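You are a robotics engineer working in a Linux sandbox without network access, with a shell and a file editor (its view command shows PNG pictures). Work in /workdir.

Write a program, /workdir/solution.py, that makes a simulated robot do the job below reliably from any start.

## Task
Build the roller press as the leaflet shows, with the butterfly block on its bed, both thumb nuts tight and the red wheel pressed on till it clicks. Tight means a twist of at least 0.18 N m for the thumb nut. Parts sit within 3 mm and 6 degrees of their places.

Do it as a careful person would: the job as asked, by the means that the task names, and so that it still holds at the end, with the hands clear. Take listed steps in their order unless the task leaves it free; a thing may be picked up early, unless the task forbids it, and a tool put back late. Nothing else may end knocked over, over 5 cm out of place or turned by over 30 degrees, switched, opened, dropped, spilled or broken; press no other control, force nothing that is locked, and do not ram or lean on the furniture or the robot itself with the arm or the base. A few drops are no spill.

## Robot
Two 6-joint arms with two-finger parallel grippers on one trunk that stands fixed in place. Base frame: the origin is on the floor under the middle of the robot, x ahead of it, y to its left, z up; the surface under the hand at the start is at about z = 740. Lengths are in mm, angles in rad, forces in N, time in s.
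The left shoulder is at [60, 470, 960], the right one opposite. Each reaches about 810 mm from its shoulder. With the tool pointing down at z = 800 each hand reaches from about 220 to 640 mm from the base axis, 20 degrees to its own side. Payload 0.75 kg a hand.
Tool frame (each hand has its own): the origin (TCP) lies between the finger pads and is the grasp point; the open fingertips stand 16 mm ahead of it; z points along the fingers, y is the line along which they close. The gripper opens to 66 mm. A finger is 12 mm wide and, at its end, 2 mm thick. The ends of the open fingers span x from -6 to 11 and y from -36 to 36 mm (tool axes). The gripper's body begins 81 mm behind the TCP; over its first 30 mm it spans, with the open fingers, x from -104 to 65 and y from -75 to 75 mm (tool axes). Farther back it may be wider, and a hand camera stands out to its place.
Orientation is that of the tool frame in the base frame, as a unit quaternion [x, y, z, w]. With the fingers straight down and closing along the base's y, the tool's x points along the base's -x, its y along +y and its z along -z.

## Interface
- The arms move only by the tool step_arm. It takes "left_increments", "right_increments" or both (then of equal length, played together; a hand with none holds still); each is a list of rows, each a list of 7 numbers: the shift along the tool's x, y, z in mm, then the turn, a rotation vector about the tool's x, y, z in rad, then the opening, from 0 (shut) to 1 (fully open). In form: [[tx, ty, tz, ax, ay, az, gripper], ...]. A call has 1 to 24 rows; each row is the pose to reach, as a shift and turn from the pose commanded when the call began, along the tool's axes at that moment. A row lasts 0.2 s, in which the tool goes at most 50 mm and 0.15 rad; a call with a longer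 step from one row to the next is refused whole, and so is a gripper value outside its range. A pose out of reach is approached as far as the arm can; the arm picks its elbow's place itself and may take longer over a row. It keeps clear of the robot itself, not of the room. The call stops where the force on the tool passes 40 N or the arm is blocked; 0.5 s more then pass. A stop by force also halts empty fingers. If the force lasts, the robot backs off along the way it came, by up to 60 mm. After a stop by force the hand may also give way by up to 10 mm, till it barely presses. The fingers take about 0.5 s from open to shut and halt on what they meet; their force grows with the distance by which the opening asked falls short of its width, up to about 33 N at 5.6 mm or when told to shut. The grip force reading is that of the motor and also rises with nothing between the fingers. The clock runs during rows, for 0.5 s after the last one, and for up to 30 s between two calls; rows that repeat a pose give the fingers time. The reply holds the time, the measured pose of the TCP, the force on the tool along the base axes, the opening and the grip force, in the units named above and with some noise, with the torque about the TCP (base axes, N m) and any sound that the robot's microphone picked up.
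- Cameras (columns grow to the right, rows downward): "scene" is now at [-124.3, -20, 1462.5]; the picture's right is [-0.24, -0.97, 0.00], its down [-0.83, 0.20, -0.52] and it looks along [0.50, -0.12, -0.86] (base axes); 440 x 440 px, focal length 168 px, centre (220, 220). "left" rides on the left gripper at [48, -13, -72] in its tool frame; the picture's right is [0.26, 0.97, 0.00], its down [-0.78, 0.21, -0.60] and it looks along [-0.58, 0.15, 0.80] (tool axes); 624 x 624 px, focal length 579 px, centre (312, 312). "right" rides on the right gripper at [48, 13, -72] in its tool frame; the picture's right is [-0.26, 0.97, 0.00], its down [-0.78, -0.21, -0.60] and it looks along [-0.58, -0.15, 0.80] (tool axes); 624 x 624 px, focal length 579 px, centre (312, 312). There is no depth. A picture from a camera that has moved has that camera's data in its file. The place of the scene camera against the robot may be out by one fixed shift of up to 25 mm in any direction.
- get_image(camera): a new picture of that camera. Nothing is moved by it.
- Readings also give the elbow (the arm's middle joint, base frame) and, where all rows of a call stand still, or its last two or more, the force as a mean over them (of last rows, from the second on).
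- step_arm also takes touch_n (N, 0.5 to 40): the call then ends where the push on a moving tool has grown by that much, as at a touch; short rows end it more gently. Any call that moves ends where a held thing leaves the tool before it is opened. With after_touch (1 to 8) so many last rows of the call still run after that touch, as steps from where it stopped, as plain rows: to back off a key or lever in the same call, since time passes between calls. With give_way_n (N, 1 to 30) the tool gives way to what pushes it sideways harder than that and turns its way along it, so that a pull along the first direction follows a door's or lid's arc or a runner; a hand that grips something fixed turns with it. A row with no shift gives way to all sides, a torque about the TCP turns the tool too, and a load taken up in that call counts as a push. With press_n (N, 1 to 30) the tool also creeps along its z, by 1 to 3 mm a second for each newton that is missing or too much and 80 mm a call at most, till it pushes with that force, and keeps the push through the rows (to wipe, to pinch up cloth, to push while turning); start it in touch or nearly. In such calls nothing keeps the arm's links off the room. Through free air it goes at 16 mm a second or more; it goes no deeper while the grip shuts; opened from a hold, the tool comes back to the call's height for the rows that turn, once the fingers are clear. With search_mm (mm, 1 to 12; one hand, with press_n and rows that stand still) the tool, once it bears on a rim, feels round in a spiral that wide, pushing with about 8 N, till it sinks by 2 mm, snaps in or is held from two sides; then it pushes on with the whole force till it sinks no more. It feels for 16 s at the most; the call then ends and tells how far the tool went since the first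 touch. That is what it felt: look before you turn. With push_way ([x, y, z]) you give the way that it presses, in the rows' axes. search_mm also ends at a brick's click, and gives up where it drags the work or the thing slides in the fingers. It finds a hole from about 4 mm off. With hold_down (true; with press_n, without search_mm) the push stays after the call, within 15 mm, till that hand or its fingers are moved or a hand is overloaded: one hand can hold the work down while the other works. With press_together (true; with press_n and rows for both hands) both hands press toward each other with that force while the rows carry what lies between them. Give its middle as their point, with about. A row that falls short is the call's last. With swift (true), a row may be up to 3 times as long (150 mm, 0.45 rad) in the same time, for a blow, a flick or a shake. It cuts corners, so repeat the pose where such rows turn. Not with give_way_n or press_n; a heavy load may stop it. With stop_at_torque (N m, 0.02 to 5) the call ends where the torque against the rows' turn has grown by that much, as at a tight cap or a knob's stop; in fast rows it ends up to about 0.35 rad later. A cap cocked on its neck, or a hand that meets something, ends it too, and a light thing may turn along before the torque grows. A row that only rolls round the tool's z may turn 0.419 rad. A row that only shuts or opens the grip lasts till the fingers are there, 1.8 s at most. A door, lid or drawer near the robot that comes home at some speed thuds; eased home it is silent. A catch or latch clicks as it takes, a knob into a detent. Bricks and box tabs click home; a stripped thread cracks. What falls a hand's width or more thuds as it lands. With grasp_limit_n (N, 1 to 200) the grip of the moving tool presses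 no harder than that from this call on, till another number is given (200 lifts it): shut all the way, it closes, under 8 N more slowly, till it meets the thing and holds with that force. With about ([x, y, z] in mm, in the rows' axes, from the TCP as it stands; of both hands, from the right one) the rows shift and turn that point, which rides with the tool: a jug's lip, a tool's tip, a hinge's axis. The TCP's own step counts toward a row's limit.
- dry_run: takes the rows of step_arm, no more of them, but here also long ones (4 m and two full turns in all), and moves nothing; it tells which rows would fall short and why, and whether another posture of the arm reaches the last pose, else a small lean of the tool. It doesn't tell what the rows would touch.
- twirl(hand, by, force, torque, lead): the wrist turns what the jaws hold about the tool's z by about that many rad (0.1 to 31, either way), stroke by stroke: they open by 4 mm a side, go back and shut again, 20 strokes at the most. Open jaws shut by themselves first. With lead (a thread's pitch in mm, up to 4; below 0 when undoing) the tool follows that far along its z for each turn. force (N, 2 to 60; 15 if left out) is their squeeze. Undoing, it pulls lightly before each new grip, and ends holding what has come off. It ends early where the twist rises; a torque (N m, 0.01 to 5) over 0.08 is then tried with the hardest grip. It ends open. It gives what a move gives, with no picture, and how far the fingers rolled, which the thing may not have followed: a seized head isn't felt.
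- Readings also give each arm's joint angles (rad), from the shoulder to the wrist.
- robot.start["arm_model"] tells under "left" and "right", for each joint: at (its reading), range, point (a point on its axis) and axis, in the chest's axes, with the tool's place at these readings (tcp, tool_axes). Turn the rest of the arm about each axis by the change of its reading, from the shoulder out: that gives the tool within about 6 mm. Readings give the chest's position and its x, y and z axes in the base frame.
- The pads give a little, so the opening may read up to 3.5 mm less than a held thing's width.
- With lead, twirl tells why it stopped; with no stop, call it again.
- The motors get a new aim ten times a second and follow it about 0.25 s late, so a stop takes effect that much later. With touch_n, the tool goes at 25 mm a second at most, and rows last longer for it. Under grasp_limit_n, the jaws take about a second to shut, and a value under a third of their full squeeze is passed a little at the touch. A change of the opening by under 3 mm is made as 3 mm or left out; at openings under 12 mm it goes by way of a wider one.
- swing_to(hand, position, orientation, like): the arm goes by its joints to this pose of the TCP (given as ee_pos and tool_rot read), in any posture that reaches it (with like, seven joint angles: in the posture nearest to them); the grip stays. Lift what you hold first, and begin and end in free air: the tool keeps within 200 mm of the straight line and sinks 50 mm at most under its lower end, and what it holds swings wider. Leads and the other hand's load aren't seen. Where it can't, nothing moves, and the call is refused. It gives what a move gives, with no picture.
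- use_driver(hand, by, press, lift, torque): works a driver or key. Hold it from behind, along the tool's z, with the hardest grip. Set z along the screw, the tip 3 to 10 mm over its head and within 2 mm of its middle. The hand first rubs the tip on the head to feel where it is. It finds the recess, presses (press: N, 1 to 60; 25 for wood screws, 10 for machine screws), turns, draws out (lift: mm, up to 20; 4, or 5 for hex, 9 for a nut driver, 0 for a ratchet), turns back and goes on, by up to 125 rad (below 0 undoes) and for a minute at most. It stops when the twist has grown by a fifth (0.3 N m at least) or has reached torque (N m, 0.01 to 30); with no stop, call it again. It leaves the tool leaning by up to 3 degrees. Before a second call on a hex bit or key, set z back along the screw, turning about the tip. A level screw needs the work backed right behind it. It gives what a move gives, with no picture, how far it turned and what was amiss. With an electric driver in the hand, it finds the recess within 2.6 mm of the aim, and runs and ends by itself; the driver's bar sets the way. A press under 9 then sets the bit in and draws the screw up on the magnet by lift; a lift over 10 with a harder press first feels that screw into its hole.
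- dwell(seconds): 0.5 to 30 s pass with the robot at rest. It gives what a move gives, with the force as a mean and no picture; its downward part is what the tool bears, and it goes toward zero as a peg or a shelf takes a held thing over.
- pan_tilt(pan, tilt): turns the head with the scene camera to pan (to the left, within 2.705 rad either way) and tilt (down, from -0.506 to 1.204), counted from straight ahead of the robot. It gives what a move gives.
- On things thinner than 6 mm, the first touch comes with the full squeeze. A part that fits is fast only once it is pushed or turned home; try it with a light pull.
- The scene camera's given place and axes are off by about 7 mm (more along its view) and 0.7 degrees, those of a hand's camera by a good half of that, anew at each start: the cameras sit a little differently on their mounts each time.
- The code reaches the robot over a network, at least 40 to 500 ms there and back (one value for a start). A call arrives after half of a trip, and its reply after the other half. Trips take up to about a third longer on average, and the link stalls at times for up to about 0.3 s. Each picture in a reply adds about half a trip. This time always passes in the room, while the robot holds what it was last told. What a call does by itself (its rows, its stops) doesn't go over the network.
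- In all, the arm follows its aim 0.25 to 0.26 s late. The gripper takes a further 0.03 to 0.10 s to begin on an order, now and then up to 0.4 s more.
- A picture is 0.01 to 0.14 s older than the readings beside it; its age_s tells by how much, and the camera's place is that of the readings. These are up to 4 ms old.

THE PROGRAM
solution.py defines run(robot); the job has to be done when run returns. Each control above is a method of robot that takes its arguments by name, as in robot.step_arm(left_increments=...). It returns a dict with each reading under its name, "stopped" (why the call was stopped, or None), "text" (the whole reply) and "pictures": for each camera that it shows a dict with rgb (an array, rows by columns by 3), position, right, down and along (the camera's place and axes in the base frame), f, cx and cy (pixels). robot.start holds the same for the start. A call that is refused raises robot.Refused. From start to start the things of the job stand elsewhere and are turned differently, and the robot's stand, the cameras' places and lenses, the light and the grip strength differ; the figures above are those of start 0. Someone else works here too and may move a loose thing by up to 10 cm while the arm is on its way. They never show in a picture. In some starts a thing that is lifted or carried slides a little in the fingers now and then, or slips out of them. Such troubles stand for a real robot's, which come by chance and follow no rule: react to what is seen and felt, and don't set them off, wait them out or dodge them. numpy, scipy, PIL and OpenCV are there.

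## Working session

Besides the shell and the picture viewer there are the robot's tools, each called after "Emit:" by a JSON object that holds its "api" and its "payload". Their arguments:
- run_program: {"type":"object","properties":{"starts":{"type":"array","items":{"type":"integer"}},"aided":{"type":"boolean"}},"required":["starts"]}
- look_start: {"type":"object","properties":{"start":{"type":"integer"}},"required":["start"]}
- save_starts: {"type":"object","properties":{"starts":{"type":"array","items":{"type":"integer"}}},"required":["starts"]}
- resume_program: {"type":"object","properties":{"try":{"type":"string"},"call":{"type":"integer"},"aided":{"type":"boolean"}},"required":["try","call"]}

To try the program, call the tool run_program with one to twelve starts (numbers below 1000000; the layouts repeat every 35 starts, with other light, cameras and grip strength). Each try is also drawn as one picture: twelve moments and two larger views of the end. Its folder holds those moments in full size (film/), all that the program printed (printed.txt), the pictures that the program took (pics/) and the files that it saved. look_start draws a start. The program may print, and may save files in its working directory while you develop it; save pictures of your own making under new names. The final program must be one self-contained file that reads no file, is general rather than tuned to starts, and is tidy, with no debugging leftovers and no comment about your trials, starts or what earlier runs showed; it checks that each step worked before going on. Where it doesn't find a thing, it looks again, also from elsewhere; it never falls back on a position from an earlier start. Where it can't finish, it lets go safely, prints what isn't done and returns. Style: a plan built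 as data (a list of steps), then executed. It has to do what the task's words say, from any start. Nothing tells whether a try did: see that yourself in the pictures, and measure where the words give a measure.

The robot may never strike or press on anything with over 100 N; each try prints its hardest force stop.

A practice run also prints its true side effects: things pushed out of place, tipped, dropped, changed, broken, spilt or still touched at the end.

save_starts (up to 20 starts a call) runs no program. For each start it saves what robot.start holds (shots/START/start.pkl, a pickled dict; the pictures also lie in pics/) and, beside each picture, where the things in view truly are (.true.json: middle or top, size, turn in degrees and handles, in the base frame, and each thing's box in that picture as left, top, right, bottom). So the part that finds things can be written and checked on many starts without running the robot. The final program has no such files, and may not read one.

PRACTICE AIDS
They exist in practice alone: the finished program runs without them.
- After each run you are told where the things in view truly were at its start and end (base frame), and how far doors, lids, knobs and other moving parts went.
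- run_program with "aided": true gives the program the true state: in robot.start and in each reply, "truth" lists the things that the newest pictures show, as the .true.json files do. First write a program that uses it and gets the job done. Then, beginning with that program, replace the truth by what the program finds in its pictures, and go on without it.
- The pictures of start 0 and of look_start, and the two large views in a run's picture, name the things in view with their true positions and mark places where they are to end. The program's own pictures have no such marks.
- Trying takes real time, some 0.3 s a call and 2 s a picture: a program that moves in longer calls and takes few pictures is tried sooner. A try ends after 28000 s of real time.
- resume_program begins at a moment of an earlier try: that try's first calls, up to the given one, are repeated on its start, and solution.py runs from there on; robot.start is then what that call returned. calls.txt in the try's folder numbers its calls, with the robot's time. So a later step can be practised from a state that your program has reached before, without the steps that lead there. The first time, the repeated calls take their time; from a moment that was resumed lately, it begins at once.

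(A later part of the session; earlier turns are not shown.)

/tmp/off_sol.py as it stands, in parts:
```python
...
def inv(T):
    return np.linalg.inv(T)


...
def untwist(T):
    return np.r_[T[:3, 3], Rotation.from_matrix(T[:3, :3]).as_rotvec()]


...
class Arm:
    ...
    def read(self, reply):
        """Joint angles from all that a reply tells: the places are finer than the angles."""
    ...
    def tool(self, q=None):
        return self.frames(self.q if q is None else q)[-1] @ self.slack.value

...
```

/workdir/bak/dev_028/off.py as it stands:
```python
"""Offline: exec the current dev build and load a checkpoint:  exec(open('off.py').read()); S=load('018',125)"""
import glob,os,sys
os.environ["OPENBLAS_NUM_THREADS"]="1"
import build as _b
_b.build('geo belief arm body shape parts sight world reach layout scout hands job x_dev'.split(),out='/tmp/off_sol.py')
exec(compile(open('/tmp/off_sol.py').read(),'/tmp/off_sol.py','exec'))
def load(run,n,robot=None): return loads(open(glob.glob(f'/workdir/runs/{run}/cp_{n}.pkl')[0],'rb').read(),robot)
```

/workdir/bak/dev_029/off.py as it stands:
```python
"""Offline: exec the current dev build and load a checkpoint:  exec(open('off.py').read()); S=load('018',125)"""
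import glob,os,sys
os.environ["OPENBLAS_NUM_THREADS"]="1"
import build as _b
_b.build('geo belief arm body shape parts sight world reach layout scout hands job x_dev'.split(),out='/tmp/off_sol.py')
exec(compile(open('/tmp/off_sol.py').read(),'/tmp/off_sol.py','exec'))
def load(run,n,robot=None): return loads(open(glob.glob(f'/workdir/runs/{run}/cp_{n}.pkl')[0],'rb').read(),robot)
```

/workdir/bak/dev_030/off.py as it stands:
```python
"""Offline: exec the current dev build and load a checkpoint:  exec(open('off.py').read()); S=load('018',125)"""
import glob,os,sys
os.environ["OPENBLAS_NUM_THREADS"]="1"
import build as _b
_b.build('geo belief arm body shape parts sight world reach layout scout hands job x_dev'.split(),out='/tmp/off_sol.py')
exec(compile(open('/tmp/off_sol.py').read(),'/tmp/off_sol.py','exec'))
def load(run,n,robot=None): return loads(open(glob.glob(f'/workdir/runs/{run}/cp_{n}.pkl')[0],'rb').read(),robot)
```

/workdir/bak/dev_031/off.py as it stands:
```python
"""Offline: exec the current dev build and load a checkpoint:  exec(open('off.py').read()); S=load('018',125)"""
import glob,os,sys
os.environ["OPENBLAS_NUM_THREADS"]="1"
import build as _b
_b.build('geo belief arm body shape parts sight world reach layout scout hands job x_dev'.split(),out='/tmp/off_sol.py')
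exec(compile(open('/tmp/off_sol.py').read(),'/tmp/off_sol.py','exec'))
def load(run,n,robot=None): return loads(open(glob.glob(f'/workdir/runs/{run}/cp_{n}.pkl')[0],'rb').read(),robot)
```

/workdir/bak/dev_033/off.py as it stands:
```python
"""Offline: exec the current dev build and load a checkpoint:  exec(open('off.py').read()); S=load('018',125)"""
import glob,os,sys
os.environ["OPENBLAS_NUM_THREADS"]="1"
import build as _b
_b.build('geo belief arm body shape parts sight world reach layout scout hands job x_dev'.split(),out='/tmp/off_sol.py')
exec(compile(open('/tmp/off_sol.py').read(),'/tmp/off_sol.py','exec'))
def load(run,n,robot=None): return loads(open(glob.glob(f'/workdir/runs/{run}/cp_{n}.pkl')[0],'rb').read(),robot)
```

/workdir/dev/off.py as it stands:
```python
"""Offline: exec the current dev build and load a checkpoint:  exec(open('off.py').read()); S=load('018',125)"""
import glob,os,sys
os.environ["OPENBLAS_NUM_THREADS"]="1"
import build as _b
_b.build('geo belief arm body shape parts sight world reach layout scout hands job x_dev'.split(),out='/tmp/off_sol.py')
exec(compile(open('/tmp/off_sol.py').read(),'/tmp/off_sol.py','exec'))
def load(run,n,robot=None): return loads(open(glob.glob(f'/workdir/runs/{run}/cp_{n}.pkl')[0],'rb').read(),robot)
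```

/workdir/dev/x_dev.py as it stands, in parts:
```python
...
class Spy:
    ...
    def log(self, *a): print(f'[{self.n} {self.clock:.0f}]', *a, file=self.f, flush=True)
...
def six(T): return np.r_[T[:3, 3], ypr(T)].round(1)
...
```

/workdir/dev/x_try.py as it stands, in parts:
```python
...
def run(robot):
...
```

```bash
cd /workdir/dev && cat > /tmp/t.py <<'EOF'
import numpy as np,re,glob
exec(open('off.py').read())
S=load('033_start89',280)
def show(run,most=2,detail=False):
    L=open(f'/workdir/runs/{run}/log.txt').read().split('\n'); m=np.loadtxt(f'/workdir/runs/{run}/motors.txt')
    n=0
    for i,l in enumerate(L):
        if ' DRAG ' in l and n<most:
            n+=1
            j=next(k for k in range(i,len(L)) if 'took' in L[k]); e=next(k for k in range(j,len(L)) if 'release' in L[k] or 'TROUBLE' in L[k])
            a,b=[int(L[k][1:].split()[0]) for k in (j,e)]
            tk=[x for x in L[i:j] if ' take ' in x][0].split()
            arm=getattr(S.body,tk[3]); r=m[(m[:,0]>=a)&(m[:,0]<=b)&(m[:,1]==(tk[3]=='left'))]
            w=l.split(); print(run,tk[3],'lean',tk[6],'from',w[3],w[4],w[8],'to',w[10],w[11],w[15],'| w',' '.join(f'{x:.0f}' for x in r[:,26]))
            if detail:
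                for x in r:
                    T=arm.tool(x[2:8]); print('    ',six(T),'F',x[20:23],'tq',x[23:26],x[26])
for s in (71,73,75,76,77,78,79,82,83,85,86,88): show(f'031_start{s}',1)
for s in (89,91,92,93,94,95,97,98,99,101,102,113): show(f'033_start{s}',2)
show('033_start89',2,True)
EOF
python3 - < /tmp/t.py
```

```text
031_start71 right lean 10 from 414.7 -83.0 110.0 to 305.0 -43.2 90.0 | w 13 14 15 15 15 14 13 13 13 13 13 13 13 13 13 13 13
031_start73 left lean 20 from 402.5 -49.9 131.6 to 305.0 -28.6 81.0 | w 13 14 14 14 14 13 14 14 14 15 15 16 17 17 17 17 17 17
031_start75 right lean 10 from 535.7 -114.8 -15.9 to 332.0 -53.9 -81.0 | w 14 14 14 14 15 15 16 16 16 16 17 17 17 17 15 14 14 16 18 18 18 17 16 14 14
031_start76 left lean 20 from 502.8 -5.6 178.7 to 333.7 -44.8 99.0 | w 13 13 14 14 14 14 14 14 14 14 14 14 14 14 15 16 18 18 18 18 18 19 19 19 19 19 19
031_start77 right lean 10 from 508.4 -40.8 -165.7 to 334.2 -34.7 -81.0 | w 13 13 14 14 14 14 14 14 14 14 14 14 15 15 16 17 17 18 18 18 18 19 19 19 19 19 19
031_start78 right lean 10 from 529.6 -39.0 157.1 to 398.1 -20.8 -78.6 | w 13 13 13 14 14 15 15 15 15 15 16 18 19 19 20 23 22 21 21
031_start79 left lean 20 from 498.8 -38.4 146.6 to 307.6 -22.6 90.0 | w 13 14 14 14 14 14 13 14 14 14 14 14 14 14 14 13 14
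031_start82 right lean 10 from 454.0 -35.1 28.6 to 316.2 -21.9 90.0 | w 13 13 14 14 14 14 15 15 15 15 16 16 17 18 20 20 20 20 20 20 20 20 20
031_start83 right lean 20 from 531.1 -30.4 67.1 to 340.0 -50.8 90.0 | w 14 14 14 14 14 14 14 14 14 14 14 14 14 14 14 14 14 15 15 16 16 16
031_start85 right lean 10 from 423.5 -85.3 -130.2 to 319.8 -44.2 -90.0 | w 13 14 15 15 16 15 15 14 14 14 14 14 13 14 13 13 14 13
031_start86 right lean 0 from 446.0 -97.5 126.3 to 339.3 -61.9 90.0 | w 13 13 14 14 16 16 15 13 13 13 13 13 13 13 13 13 13 13
031_start88 right lean 10 from 436.6 -47.0 -139.7 to 322.4 -28.7 -90.0 | w 14 14 14 14 14 14 14 14 14 14 14 14 15 16 17 17 17 17 17 17
033_start89 right lean 10 from 514.6 -44.0 47.7 to 320.2 -25.4 -90.0 | w 13 13 14 14 13 13 13 13 14 14 14 14 14 15 16
033_start89 right lean 0 from 351.0 -46.3 41.0 to 320.3 -26.0 -90.0 | w 13 13 15 16 17
033_start91 right lean 0 from 499.3 -61.0 -34.0 to 320.0 -27.2 90.0 | w 13 13 13 14 14 14 14 14 14 14 14 14 17
033_start91 right lean 0 from 362.8 -60.9 -37.6 to 320.3 -26.5 90.0 | w 13 13 14 15 16
033_start92 right lean 20 from 506.8 -50.7 -134.9 to 331.5 -36.8 -81.0 | w 13 14 14 16 16
033_start92 right lean 10 from 505.6 -66.3 -110.6 to 331.2 -36.9 -81.0 | w 13 14 14 15 14 14 13 14 14 14 13 13 14 13 13 13 14 14 13 13 13
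033_start93 left lean 20 from 423.8 -31.0 -24.8 to 319.6 -23.8 -90.0 | w 14 14 14 14 14 14 14 14 14 15 16 16 16
033_start94 right lean 20 from 507.1 -49.2 57.1 to 345.9 -28.4 90.0 | w 13 14 14 15 15 15 14 14 14 14 13 13 13 13 13 13 14 13 13 13 13 13
033_start95 right lean 10 from 547.7 -72.4 77.7 to 345.2 -16.3 90.0 | w 14 14 14 14 14 14 14 14 14 14 14 14 14 14 14 14 14 14 14 14 14 14
033_start97 left lean 20 from 449.4 -51.3 142.0 to 316.9 -37.0 90.0 | w 13 13 13 14 14 14 14 14 14 15 16
033_start97 left lean 20 from 350.3 -40.5 134.6 to 317.2 -37.9 90.0 | w 13 13 14 15 15 16 16
033_start98 left lean 20 from 422.5 -57.6 -41.8 to 305.0 -16.5 -90.0 | w 14 14 14 14 14 14 14 14 16 17
033_start98 left lean 10 from 340.1 -38.7 -45.4 to 305.0 -17.3 -90.0 | w 14 14 15 15 16 16
033_start99 right lean 10 from 426.7 -58.2 78.7 to 327.8 -22.7 90.0 | w 13 13 13 13 13 14 13 13 13 14 13 13 13 13 13
033_start101 right lean 10 from 462.7 -48.9 115.0 to 307.3 -17.7 115.0 | w 14 14 14 14 14 14 14 14 14 14 14 14 14 14 14 14 14
033_start102 right lean 20 from 522.8 -38.7 -104.6 to 359.7 -21.6 159.9 | w 14 14 14 14 14 14 14 14 14 14 14 14 14 14 14 15 16 16
033_start102 right lean 0 from 365.4 -11.8 -141.2 to 341.9 -32.4 99.0 | w 14 14 14 15 16 16 17
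033_start113 right lean 10 from 531.6 -39.3 157.0 to 446.5 -21.0 -106.6 | w 13 13 13 14 14 14 14 14 15 17
033_start113 left lean 10 from 454.4 -19.1 158.8 to 446.6 8.9 -92.4 | w 14 14 14 13 14 15 16 17
033_start89 right lean 10 from 514.6 -44.0 47.7 to 320.2 -25.4 -90.0 | w 13 13 14 14 13 13 13 13 14 14 14 14 14 15 16
     [ 471.1    1.2  769.1 -180.    10.1 -132. ] F [8.4 9.5 1.1] tq [-0.11  0.15  0.  ] 13.4
     [ 463.7   -3.6  769.2 -179.4   10.1 -131.1] F [15.7 14.6 -5.9] tq [-0.13  0.24  0.39] 13.4
     [ 450.7   -7.4  769.7 -179.2   10.1 -131.8] F [16.  12.8 -6.7] tq [-0.15  0.29  0.47] 13.6
     [ 436.9   -7.3  769.8 -179.5   10.  -132.4] F [15.3 10.1 -5.4] tq [-0.19  0.02  0.35] 13.6
     [ 420.1   -5.8  769.9 -180.    10.1 -132.6] F [14.5  8.1 -4.8] tq [-0.33 -0.2   0.4 ] 13.4
     [ 403.2   -4.2  770.6 -179.8   10.  -132.3] F [13.3 10.1 -6.5] tq [-0.13 -0.01  0.28] 13.4
     [ 388.3   -4.7  770.5 -179.6    9.9 -131.8] F [12.8 10.2 -7.2] tq [-0.19  0.01  0.32] 13.4
     [ 376.3   -5.8  770.9 -179.6   10.1 -131.3] F [12.6  9.8 -7.4] tq [-0.13 -0.01  0.37] 13.4
     [ 362.    -7.4  771.2 -179.5   10.2 -131.7] F [11.1  8.1 -8.6] tq [-0.1  -0.07  0.37] 13.6
     [ 350.8   -7.5  771.5 -179.5   10.4 -132.4] F [12.3  8.8 -8.1] tq [-0.16  0.02  0.35] 13.7
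     [ 335.2   -9.8  772.1  180.    10.3 -131.9] F [ 8.8  4.9 -6.6] tq [-0.09 -0.23  0.41] 13.7
     [ 323.8  -10.1  772.2 -179.9   10.4 -132.2] F [10.7  8.6 -6.2] tq [-0.2  -0.01  0.36] 13.9
     [ 313.2  -10.4  772.6 -179.8   10.8 -132.3] F [11.5  8.1 -5.3] tq [-0.04 -0.13  0.35] 13.7
     [ 310.    -6.1  772.5 -179.     9.7 -139.8] F [ -0.1 -11.3   4. ] tq [0.12 0.07 0.51] 14.8
     [ 313.8    4.3  771.3 -179.5    9.7 -149.7] F [ -5.5 -15.6   8. ] tq [-0.05  0.15  0.44] 16.1
033_start89 right lean 0 from 351.0 -46.3 41.0 to 320.3 -26.0 -90.0 | w 13 13 15 16 17
     [ 313.     4.3  768.   179.8   -0.4 -138.9] F [2.7 4.5 0.3] tq [-0.34 -0.01  0.01] 13.4
     [ 310.6   -0.5  768.  -179.9    0.1 -138.8] F [ 7.5 15.  -7.2] tq [-0.03 -0.04  0.36] 13.4
     [ 322.     0.7  768.5 -179.8   -0.6 -149.9] F [-0.5 -1.   0.3] tq [-0.16  0.12  0.45] 14.6
     [ 327.9    4.8  768.3 -179.6   -0.7 -158. ] F [-5.3 -5.6  2. ] tq [-0.06  0.05  0.59] 15.5
     [ 340.1    7.4  768.8 -179.5   -0.5 -169.1] F [-5.9 -7.9  0.3] tq [-0.06  0.06  0.49] 16.7
```

```bash
cd /workdir/runs && ls 033_start89 | grep -v "^o[0-9]\|^cp_"; ls 033_start89/film | head -20; awk '{n=substr($1,2)+0} n>=1272' 033_start91/log.txt | grep -v "  see" | cut -c1-175 | head -60
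```

```text
calls.txt
film
film.png
log.txt
motors.txt
pics
printed.txt
solution.py
00_0s.png
01_53s.png
02_130s.png
03_218s.png
04_357s.png
05_565s.png
06_870s.png
07_1084s.png
08_1340s.png
09_1653s.png
10_2033s.png
11_2488s.png
[1272 2090]   exam wheel e63 p99 s100 u3 off 23.9 103.8 -24.4 -109.7 0.2 71.4
[1272 2090] TROUBLE the wheel lies otherwise than it seemed
[1273 2091]    push l F -0.2 1.9 -0.3 at 35.1 82.6 13.7 153.4 17.4 -117.5 w 66.0 r F 4.3 -0.7 1.0 at -140.9 -138.4 171.4 177.4 -12.1 -147.4 w 65.6
[1273 2091] STEP 15 wheel
[1273 2091] take left wheel lean 22 w 49 341.8 117.2 765.9 -110.0 0.1 129.0
[1277 2102]   exam wheel e57 p100 s100 u2 off 23.9 103.8 -24.4 -109.7 0.3 71.4
[1282 2109]   took 49.0 -0.2 0.4 0.4 -0.2 0.1 0.1
[1291 2124]   attend eyes 2 q -0.7 0.8 1.2 -0.3 1.1 1.6
[1292 2127]    bring 22 ['off 22.1 0.2 -0.4 -0.1 -0.1 -0.3'] F -2.4 2.1 0.9 w 49.0
[1295 2130]    adv ['off 3.3 0.7 0.1 -0.1 -0.4 -0.2'] F -5.6 7.1 1.7 w 49.0
[1297 2130]   ENTERED wheel 0.0 0.0 0.0
[1297 2130] CHECKPOINT before press_on cpu 290
[1298 2133] take right bridge lean 30 w 50 365.4 -36.6 850.0 0.1 -0.2 57.9
[1306 2145]   took 49.6 -0.6 0.2 1.0 -0.0 -0.1 0.2
[1307 2147]    push l F 3.1 0.1 -1.9 at -0.9 1.9 -1.6 179.8 19.5 -0.3 w 49.0 r F 12.2 -1.3 2.5 at -118.7 0.9 69.4 -179.8 29.6 -179.8 w 49.6
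[1308 2149]    push l F 9.0 0.3 -1.1 at -1.4 0.5 -0.4 179.6 19.4 -0.3 w 49.0 r F 3.0 -0.1 2.3 at -119.0 0.9 69.5 -179.9 29.4 -179.8 w 49.6
[1309 2150]    push l F 13.6 0.2 -1.2 at -1.4 0.0 -0.0 179.5 19.4 -0.4 w 49.0 r F -5.0 0.5 8.0 at -118.8 0.8 69.4 -179.9 29.5 -179.8 w 49.6
[1310 2152]    push l F 17.9 5.3 -4.5 at -1.6 -0.6 0.0 179.3 19.4 -0.4 w 49.0 r F -14.3 -0.4 10.5 at -118.6 0.7 69.3 -179.8 29.7 -179.9 w 49.6
[1311 2153] step_arm {} STOP:stopped in row 3 (left hand): the arm was blocked; the commanded pose is now the measured one stops so far: 1|stopped in row 3 (left hand): the ar
[1311 2153] TROUBLE stopped in row 3 (left hand): the arm was blocked; the commanded pose is now the measured one
[1312 2154]    push l F -0.3 -2.3 -5.7 at -1.6 -0.8 1.3 179.3 19.3 -0.5 w 49.0 r F 2.2 0.3 -5.4 at -118.6 0.8 69.3 -179.9 29.7 -179.7 w 49.6
[1312 2154] release [] F 0.9 2.0 -5.4 w 49.6
[1316 2159] release ['off -2.1 -0.9 4.0 -0.9 -0.8 -0.1'] F 0.5 0.1 -5.3 w 49.0
[1325 2178] STEP 15 wheel
[1332 2192] BEHOLD False 2 0.76
[1332 2192] take left wheel lean 40 w 49 415.2 39.1 790.0 -0.9 0.2 57.0
[1341 2208]   took 49.0 -0.4 -0.8 -0.1 0.3 -0.4 0.1
[1345 2212]   attend eyes 2 q -0.6 0.9 1.2 -0.8 1.1 -1.2
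[1345 2212] CHECKPOINT before press_on cpu 295
[1346 2215] take right bridge lean 0 w 50 365.7 -36.6 850.1 0.1 -0.1 57.4
[1353 2225]   took 49.6 -0.7 -0.0 0.8 0.0 -0.2 0.2
[1354 2227]    push l F 3.7 -1.4 -0.0 at -2.9 0.1 -0.2 -179.0 -40.8 178.7 w 49.0 r F -1.0 0.7 5.9 at -118.2 1.0 67.9 -180.0 -0.4 -179.9 w 49.6
[1355 2228]    push l F 8.5 3.3 -0.3 at -3.0 1.0 0.1 -179.6 -40.9 179.2 w 49.0 r F 1.1 -0.1 10.9 at -118.2 1.0 67.6 -180.0 -0.3 -179.9 w 49.6
[1356 2230]    push l F 12.4 2.3 -1.8 at -3.2 1.5 0.5 -179.7 -41.0 179.2 w 49.0 r F -14.1 -1.2 13.4 at -118.1 1.0 67.7 -180.0 -0.3 -179.9 w 49.6
[1357 2231]    push l F 16.9 -4.3 -4.6 at -3.2 1.4 0.3 -179.7 -41.0 179.2 w 49.0 r F -16.8 0.4 12.3 at -116.7 1.1 67.3 -179.9 0.2 -179.9 w 49.6
[1358 2232] step_arm {} STOP:stopped in row 1 (left hand): the arm was blocked; the commanded pose is now the measured one stops so far: 2|stopped in row 1 (left hand): the ar
[1358 2232] TROUBLE stopped in row 1 (left hand): the arm was blocked; the commanded pose is now the measured one
[1359 2233]    push l F -0.4 -3.5 -5.5 at -2.7 1.1 1.1 -179.7 -40.9 179.1 w 49.0 r F 2.9 0.2 -8.8 at -116.8 1.2 67.3 -179.9 0.2 -179.9 w 49.6
[1359 2233] release [] F 1.4 2.6 -8.8 w 49.6
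[1363 2239] release ['off -1.8 0.3 3.7 -0.5 0.6 -0.6'] F 2.5 -2.1 -5.5 w 49.0
[1371 2255] STEP 15 wheel
[1377 2266] BEHOLD False 2 0.78
[1377 2266] take left wheel lean 40 w 49 414.8 39.8 790.0 -0.4 0.3 56.8
[1386 2283]   took 49.0 -1.7 0.6 1.1 -0.2 -0.4 0.2
[1390 2287]   attend eyes 2 q -0.6 0.9 1.2 -0.8 1.1 -1.2
[1390 2287] CHECKPOINT before press_on cpu 300
[1391 2289] take right bridge lean 30 w 50 365.8 -36.7 850.0 0.0 -0.1 57.4
[1399 2301]   took 49.6 -0.8 0.2 0.2 0.0 -0.4 -0.0
[1400 2303]    push l F 4.1 -1.3 -1.5 at -2.9 1.0 2.2 -179.4 -41.0 179.4 w 49.0 r F 9.4 -0.6 6.7 at -93.8 0.4 68.7 -179.9 29.6 -179.8 w 49.6
[1401 2304]    push l F 7.7 -1.6 -0.7 at -3.0 1.5 2.1 -179.7 -41.0 179.7 w 49.0 r F 2.5 0.9 2.3 at -94.0 0.5 68.7 -180.0 29.5 -179.9 w 49.6
[1402 2305]    push l F 12.1 -2.8 -2.0 at -3.1 1.8 2.1 179.8 -41.0 -179.8 w 49.0 r F -5.0 -0.3 9.0 at -93.7 0.5 68.6 -180.0 29.6 -179.9 w 49.6
[1403 2307]    push l F 15.3 -1.0 -2.3 at -3.3 2.0 2.2 179.8 -41.0 -179.9 w 49.0 r F -12.6 -1.1 9.9 at -93.5 0.6 68.3 -179.8 29.7 -179.7 w 49.6
[1404 2308] step_arm {} STOP:stopped in row 3 (left hand): the arm was blocked; the commanded pose is now the measured one heard: snap|stops so far: 3|stopped in row 3 (left h
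[1404 2308] TROUBLE stopped in row 3 (left hand): the arm was blocked; the commanded pose is now the measured one
[1405 2309]    push l F -0.3 1.0 -5.8 at -3.8 1.5 4.3 179.4 -41.1 -179.3 w 49.0 r F 0.6 -0.2 -7.7 at -93.6 0.6 68.5 -179.8 29.6 -179.7 w 49.6
[1405 2309] release [] F 0.5 0.4 -7.7 w 49.6
[1409 2315] release ['off -3.3 0.7 4.7 0.1 0.6 0.1'] F 4.5 -2.8 -6.1 w 49.0
[1417 2331] STEP 15 wheel
[1423 2344] BEHOLD False 2 0.73
[1423 2344] take left wheel lean 40 w 49 413.9 38.2 790.3 0.0 0.2 57.3
```

```bash
cd /workdir/dev && cat arm.py; grep -h -A0 "STOP:.*blocked" ../runs/033_start91/log.txt | head -1 | cut -c1-700
```

```text
from belief import *

LINKS = ((2, (0, 0, 0)), (1, (0, 0, 0)), (1, (59.54, 0, 300)), (2, (0, 0, 300)), (1, (0, 0, 0)), (2, (0, 0, 199.8)))
LOWEST = np.array([-2.95, -1.75, 0.1, -2.95, 0.2, -2.95])
HIGHEST = np.array([2.95, 1.2, 3.0, 2.95, 2.15, 2.95])
STIFFNESS = np.array([68, 240, 210, 70, 35, 8])
NIMBLE = np.array([0.15, 0, 0.05, 1, 1, 0])
OPEN = 66.0
DOWN = np.diag([-1.0, 1.0, -1.0])
PAD = pose((4.2, 0, 10))


def chain(q):
    """The frames of the six joints, seen from the shoulder; the last is the tool's."""
    frames = [np.eye(4)]
    for (axis, at), angle in zip(LINKS, np.moveaxis(q, -1, 0)):
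        frames.append(frames[-1] @ hinge(axis, angle, at))
    return frames[1:]


def unchain(T):
    """The joints for tool poses seen from the shoulder; nan where they are out of reach."""
    (side, _, upper), lower, hand = LINKS[2][1], LINKS[3][1][2], LINKS[5][1][2]
    x, y, z = np.moveaxis(T[..., :3, 3] - hand * T[..., :3, 2], -1, 0)
    span, crank = np.hypot(side, upper), np.arctan2(side, upper)
    cosine = (x * x + y * y + z * z - span ** 2 - lower ** 2) / (2 * span * lower)
    bend = np.arccos(np.where(abs(cosine) < 0.995, cosine, np.nan))
    waist = np.arctan2(y, x)
    rise = np.arctan2(np.hypot(x, y), z) - np.arctan2(lower * np.sin(bend), span + lower * np.cos(bend))
    M = hinge(1, -rise - bend) @ hinge(2, -waist) @ T
    return np.stack([waist, rise - crank, bend + crank, np.arctan2(M[..., 1, 2], M[..., 0, 2]),
                     np.arccos(np.clip(M[..., 2, 2], -1, 1)), np.arctan2(M[..., 2, 1], -M[..., 2, 0])], axis=-1)


def weight_torque(q):
    """About how hard the arm's weight turns each joint, in N m."""
    f = np.stack(chain(q), axis=-3)
    at, axes = f[..., :3, 3], f[..., np.arange(6), :3, [axis for axis, _ in LINKS]]
    axes = np.moveaxis(axes, 0, -2)
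    elbow, wrist, hand = at[..., 2:3, :], at[..., 3:4, :], at[..., 5:, :] - 120 * f[..., 5:, :3, 2]
    joint = np.arange(6)[:, None]
    lever = 0.8 * (elbow / 2 - at) * (joint < 2) + 0.8 * ((elbow + wrist) / 2 - at) * (joint < 3) + 0.9 * (hand - at)
    return 0.00981 * (lever[..., 0] * axes[..., 1] - lever[..., 1] * axes[..., 0])


def frame_of(picture):
    axes = np.c_[picture["right"], picture["down"], picture["along"]]
    return pose(picture["position"], Rotation.from_matrix(axes).as_matrix())


class Arm:
    """One arm: its readings, what the pictures have taught about it, and its motors' aim."""

    def __init__(self, name, belief, start):
        self.name, self.belief = name, belief
        self.signs = np.where(np.array([1, 0, 0, 1, 0, 1]) & (name == "left"), -1, 1)
        self.shoulder = pose(np.round(np.add(start["chest position"], start["arm_model"][name]["point"][1])))
        self.mount = belief.add(self.shoulder, spread(2, 0.3))
        self.offsets = belief.add(np.zeros(6), np.radians([1.6] * 6))
        self.sag = belief.add(np.zeros(6), [0, 0.001, 0.002, 0.004, 0.004, 0])
        self.slack = belief.add(np.eye(4), self.SLACK)
        self.q = None
        self.read(start)
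        lens = inv(self.shoulder @ chain(self.q)[-1]) @ frame_of(start["pictures"][name])
        self.lens = belief.add(lens, spread(4, 0.45))
        self.aim, self.way = self.q.copy(), np.zeros(6)
        self.opening, self.adrift = OPEN, True

    SLACK = spread(0.35, 0.08)

    def read(self, reply):
        """Joint angles from all that a reply tells: the places are finer than the angles."""
        q = np.delete(reply[self.name + "_joint angles"], 2) * self.signs
        f = [self.shoulder @ frame for frame in chain(q)]
        J = self._screws(f)
        rows = [np.eye(6) / 0.0006]
        errors = [np.zeros(6)]
        for key, link, moving in (("_ee_pos", 5, 6), ("_elbow", 2, 2)):
            rows.append((adjoint(pose(-f[link][:3, 3])) @ J)[:3] * (np.arange(6) < moving) / 0.12)
            errors.append((reply[self.name + key] - f[link][:3, 3]) / 0.12)
        q = q + np.linalg.lstsq(np.vstack(rows), np.hstack(errors), rcond=None)[0]
        if self.q is not None:
            keep = np.exp(-0.05 - np.linalg.norm(q - self.q) / 0.6)
            self.belief.loosen(self.slack, self.SLACK * np.sqrt(1 - keep ** 2), keep)
            self.slack.value = twist(untwist(self.slack.value) * keep)
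        self.q = q
        self.width = reply[self.name + "_gripper_width"]
        self.force = np.array(reply[self.name + "_ft_force"])
        self.twist = reply[self.name + "_torque"] @ f[5][:3, 2]

    @staticmethod
    def _screws(frames):
        return np.array([adjoint(frame)[:, 3 + axis] for frame, (axis, _) in zip(frames, LINKS)]).T

    def frames(self, q):
        """Where the joints truly are at these readings."""
        true = q + self.offsets.value + self.sag.value * weight_torque(q)
        return [self.mount.value @ frame for frame in chain(true)]

    def tool(self, q=None):
        return self.frames(self.q if q is None else q)[-1] @ self.slack.value

    def camera(self, q=None):
        return self.tool(q) @ self.lens.value

    def joints(self, T, rough=False):
        """The readings at which the tool truly has these poses; nan where it cannot."""
        q = unchain(inv(self.mount.value) @ T @ inv(self.slack.value)) - self.offsets.value
        if not rough:
            q = q - self.sag.value * weight_torque(q - self.sag.value * weight_torque(q))
        return np.where(((q > LOWEST) & (q < HIGHEST)).all(-1, keepdims=True), q, np.nan)

    def pose(self):
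        return self.tool()

    def doubt(self, q=None):
        """How the tool moves with each unknown."""
        q = self.q if q is None else q
        J = np.zeros((6, len(self.belief.cov)))
        J[:, self.mount.at] = adjoint(self.mount.value)
        J[:, self.offsets.at] = self._screws(self.frames(q))
        J[:, self.sag.at] = J[:, self.offsets.at] * weight_torque(q)
        J[:, self.slack.at] = adjoint(self.tool(q))
        return J

    def camera_doubt(self, q):
        J = self.doubt(q)
        J[:, self.lens.at] = adjoint(self.camera(q))
        return J

    def lead(self, q, way):
        """How far the aim must lie beyond the readings for each joint to creep this way."""
        load = weight_torque(q)
        friction = np.array([2.6, 2.4 + 1.48 * abs(load[1]), 6.3, 1.7, 2.8, 2.5])
        return (way * friction - load * (0, 2.63, 2.13, 12.7, 6.1, 0)) / 1000

    def lag(self):
        """How far the joints are held back by something else than their friction."""
        slack = self.aim - self.q
        return slack - slack.clip(*np.sort([self.lead(self.q, way * np.ones(6)) for way in (-1, 1)], axis=0))

    def aims(self, path, load=0):
        """The aims that bring the readings along a path of joint angles, despite friction and a load."""
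        last, aim, way, aims = self.q, self.aim, self.way, []
        for q in path:
            moves = abs(q - last) > 0.0002
            way = np.where(moves, np.sign(q - last), way)
            aim = np.where(moves, q + self.lead(q, way) + load, aim)
            last = np.where(moves, q, last)
            aims.append(aim)
        return aims, way

    def levers(self, q, point):
        """How a point of the tool moves with each joint."""
        return (adjoint(pose(-apply(self.tool(q), point))) @ self._screws(self.frames(q)))[:3]

    def pressing(self, q, force, rub=1):
        """The aim with which the pads, held back at these readings, press with a force, on top of a share of the friction."""
        give = force @ self.levers(q, PAD[:3, 3]) / 1000 / STIFFNESS
        return q + give + self.lead(q, rub * np.clip(give / 0.004, -1, 1))

    def at_ease(self):
        """The aim that pulls the joints neither way, so that they do not creep."""
        return self.q + self.lead(self.q, 0)

    def swerve(self, q, point, by, way):
        """The turns of the light joints that shift a point of the tool across a way."""
        across = np.eye(3) - np.outer(way, way)
        return NIMBLE * np.linalg.lstsq(across @ self.levers(q, point) * NIMBLE, across @ by, rcond=1e-6)[0]

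    def arrive(self, aims, report):
        """Notes the aim after some rows. If one of them fell short, the aim is left that far before it."""
        self.aim = aims[-1]
        short = re.search(self.name + r" hand out of reach.*?\(row (\d+).*?by ([\d.]+) mm and ([\d.]+) rad", report)
        if short:
            row, mm, rad = map(float, short.groups())
            goal = min(aims[int(row) - 1], aims[-1], key=lambda aim: abs(aim - self.q).sum())
            left = untwist(inv(chain(goal)[-1]) @ chain(self.at_ease())[-1])
            share = (mm + 290 * rad) / (np.linalg.norm(left[:3]) + 290 * np.linalg.norm(left[3:]) + 1e-9)
            self.aim, self.adrift = goal + (self.at_ease() - goal) * min(share, 1), True

    def rows(self, aims, opening):
        start = inv(chain(self.aim)[-1])
        return [[*map(float, untwist(start @ chain(aim)[-1])), opening / OPEN] for aim in aims]


class Head:
    """The scene camera, which is left as it stands."""

    name, q = "scene", None

    def __init__(self, belief, start):
        self.belief = belief
        self.lens = belief.add(frame_of(start["pictures"]["scene"]), spread(15, 0.8))

    def camera(self, q=None):
        return self.lens.value

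    def camera_doubt(self, q):
        J = np.zeros((6, len(self.belief.cov)))
        J[:, self.lens.at] = adjoint(self.lens.value)
        return J


def paced(path, speed):
    """Cuts a path of joint angles into rows that set off and arrive softly; speed is in mm a row."""
    path = np.array(path)
    fine = np.vstack([np.linspace(a, b, 12, endpoint=False) for a, b in zip(path, path[1:])] + [path[-1:]])
    T = chain(fine)[-1]
    shift = np.linalg.norm(np.diff(T[:, :3, 3], axis=0), axis=1)
    turn = Rotation.from_matrix(T[:-1, :3, :3].transpose(0, 2, 1) @ T[1:, :3, :3]).magnitude()
    run = np.r_[0, np.cumsum(np.maximum(shift, turn * 290) + 1e-9)]
    steps, room = [], run[-1]
    while room > 0:
        steps.append(min(speed, 1.5 + 0.9 * (run[-1] - room), 8 + room / 2))
        room -= steps[-1]
    at = np.cumsum(steps[::-1]) * run[-1] / sum(steps)
    return np.array([np.interp(at, run, column) for column in fine.T]).T
[1311 2153] step_arm {} STOP:stopped in row 3 (left hand): the arm was blocked; the commanded pose is now the measured one stops so far: 1|stopped in row 3 (left hand): the arm was blocked; the commanded pose is now the measured one
```

```bash
cd /workdir/dev && cat > /tmp/t.py <<'EOF'
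import numpy as np,re,glob
exec(open('off.py').read())
S=load('033_start89',280)
for f in sorted(glob.glob('/workdir/runs/03[0-3]_start*/log.txt')):
    L=open(f).read().split('\n'); run=f.split('/')[-2]
    try: m=np.loadtxt(f.replace('log','motors'))
    except: continue
    for i,l in enumerate(L):
        if 'step_arm' in l and ('snap' in l or 'blocked' in l) and i>2 and ' push ' in L[i-1]:
            n=int(l[1:].split()[0]); bl='blocked' in l
            k=0
            while ' push ' in L[i-1-k]: k+=1
            hand=L[i-1].split()[3]; arm=S.body.left if hand=='l' else S.body.right
            r=m[(m[:,0]<=n)&(m[:,1]==(hand=='l'))][-1]; q,aim=r[2:8],r[8:14]
            d=untwist(inv(arm.tool(q))@arm.tool(aim))
            print(run[1:3],run[9:],'B' if bl else '-','S' if 'snap' in l else '-',re.findall(r'row \d \(\w',l),f'F{4*(k+1)}','prev' if bl else 'this',f'lag {np.linalg.norm(d[:3]):.0f}mm {np.degrees(np.linalg.norm(d[3:])):.1f}deg',(1000*(aim-q)).round().astype(int),'q2',q[2].round(2),'|F|',np.linalg.norm(r[20:23]).round())
EOF
python3 - < /tmp/t.py
```

```text
30 46 - S [] F16 this lag 53mm 6.4deg [-59 -25 -56 -31 -29  -5] q2 1.74 |F| 33.0
30 49 - S ['row 3 (r'] F20 this lag 66mm 6.9deg [-89 -32 -40 -41 -33  -3] q2 1.42 |F| 29.0
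30 55 - S [] F20 this lag 36mm 4.5deg [ 57 -25 -40  35  11  -4] q2 2.22 |F| 23.0
30 61 B - ['row 1 (l', 'row 1 (l'] F16 prev lag 43mm 4.5deg [-49 -29 -39 -17  -8  -5] q2 1.7 |F| 19.0
30 61 - S [] F20 this lag 59mm 5.9deg [-83 -41 -35 -37  -1   5] q2 1.67 |F| 23.0
31 71 - S [] F24 this lag 62mm 7.3deg [-94 -32 -48 -29  27   8] q2 1.96 |F| 27.0
31 73 - S [] F12 this lag 43mm 6.0deg [-34 -27 -45 -21 -32  -5] q2 1.77 |F| 24.0
31 76 - S [] F24 this lag 50mm 5.5deg [-45 -34 -56 -40  -1   1] q2 1.87 |F| 30.0
31 77 - S [] F16 this lag 33mm 4.1deg [ 44 -33 -31  37   1  -2] q2 1.87 |F| 19.0
31 79 - S [] F16 this lag 40mm 4.9deg [-45 -30 -37 -48  -9  11] q2 1.74 |F| 25.0
31 83 - S [] F16 this lag 61mm 6.3deg [-79 -33 -39 -43 -28  -6] q2 1.54 |F| 25.0
31 85 - S [] F16 this lag 38mm 4.7deg [ 68 -25 -31  20   5  -4] q2 2.12 |F| 20.0
31 86 - S [] F12 this lag 48mm 6.0deg [-50 -31 -38 -28 -34  -1] q2 1.56 |F| 25.0
31 88 - S [] F20 this lag 35mm 4.3deg [ 43 -31 -33  53  -3  -5] q2 1.97 |F| 25.0
32 82 - S [] F20 this lag 80mm 7.2deg [-130  -35  -32  -48   -6   -6] q2 1.52 |F| 24.0
32 82 B - ['row 1 (l', 'row 1 (l'] F8 prev lag 80mm 7.2deg [-130  -35  -32  -48   -6   -6] q2 1.52 |F| 24.0
33 101 - S ['row 4 (l', 'row 4 (l'] F20 this lag 43mm 6.4deg [-15 -25 -50  -7 -37  -2] q2 1.92 |F| 26.0
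33 102 - S [] F16 this lag 35mm 4.7deg [ -8 -32 -37 -46  -8   3] q2 1.94 |F| 23.0
33 89 - S [] F16 this lag 71mm 9.4deg [124  -4  10   6  51  -3] q2 1.04 |F| 24.0
33 91 B - ['row 3 (l', 'row 3 (l'] F20 prev lag 82mm 7.2deg [-128  -30  -19  -44   -2   -2] q2 1.14 |F| 19.0
33 91 B - ['row 1 (l', 'row 1 (l'] F20 prev lag 78mm 7.7deg [-129  -26  -10  -37   16    7] q2 1.21 |F| 18.0
33 91 B S ['row 3 (l', 'row 3 (l'] F20 prev lag 78mm 7.8deg [-129  -26  -10  -37   16   10] q2 1.21 |F| 16.0
33 92 - S [] F20 this lag 54mm 5.9deg [101 -29 -31  37  11  -4] q2 1.96 |F| 22.0
33 93 B S ['row 4 (r', 'row 4 (r'] F20 prev lag 63mm 7.0deg [116 -22  -7  29  27  -5] q2 1.57 |F| 18.0
33 94 - S [] F16 this lag 54mm 6.3deg [-68 -30 -43 -37 -35  -2] q2 1.69 |F| 29.0
33 95 - S [] F20 this lag 63mm 6.1deg [-96 -34 -36 -55 -15   3] q2 1.43 |F| 26.0
33 97 - S [] F12 this lag 44mm 6.1deg [-32 -26 -49 -23 -31   0] q2 1.72 |F| 27.0
33 98 - S [] F20 this lag 66mm 7.4deg [128 -28 -13  35  24  -4] q2 1.77 |F| 25.0
33 99 - S [] F16 this lag 46mm 5.2deg [-65 -30 -37 -38 -10   8] q2 1.69 |F| 23.0
```

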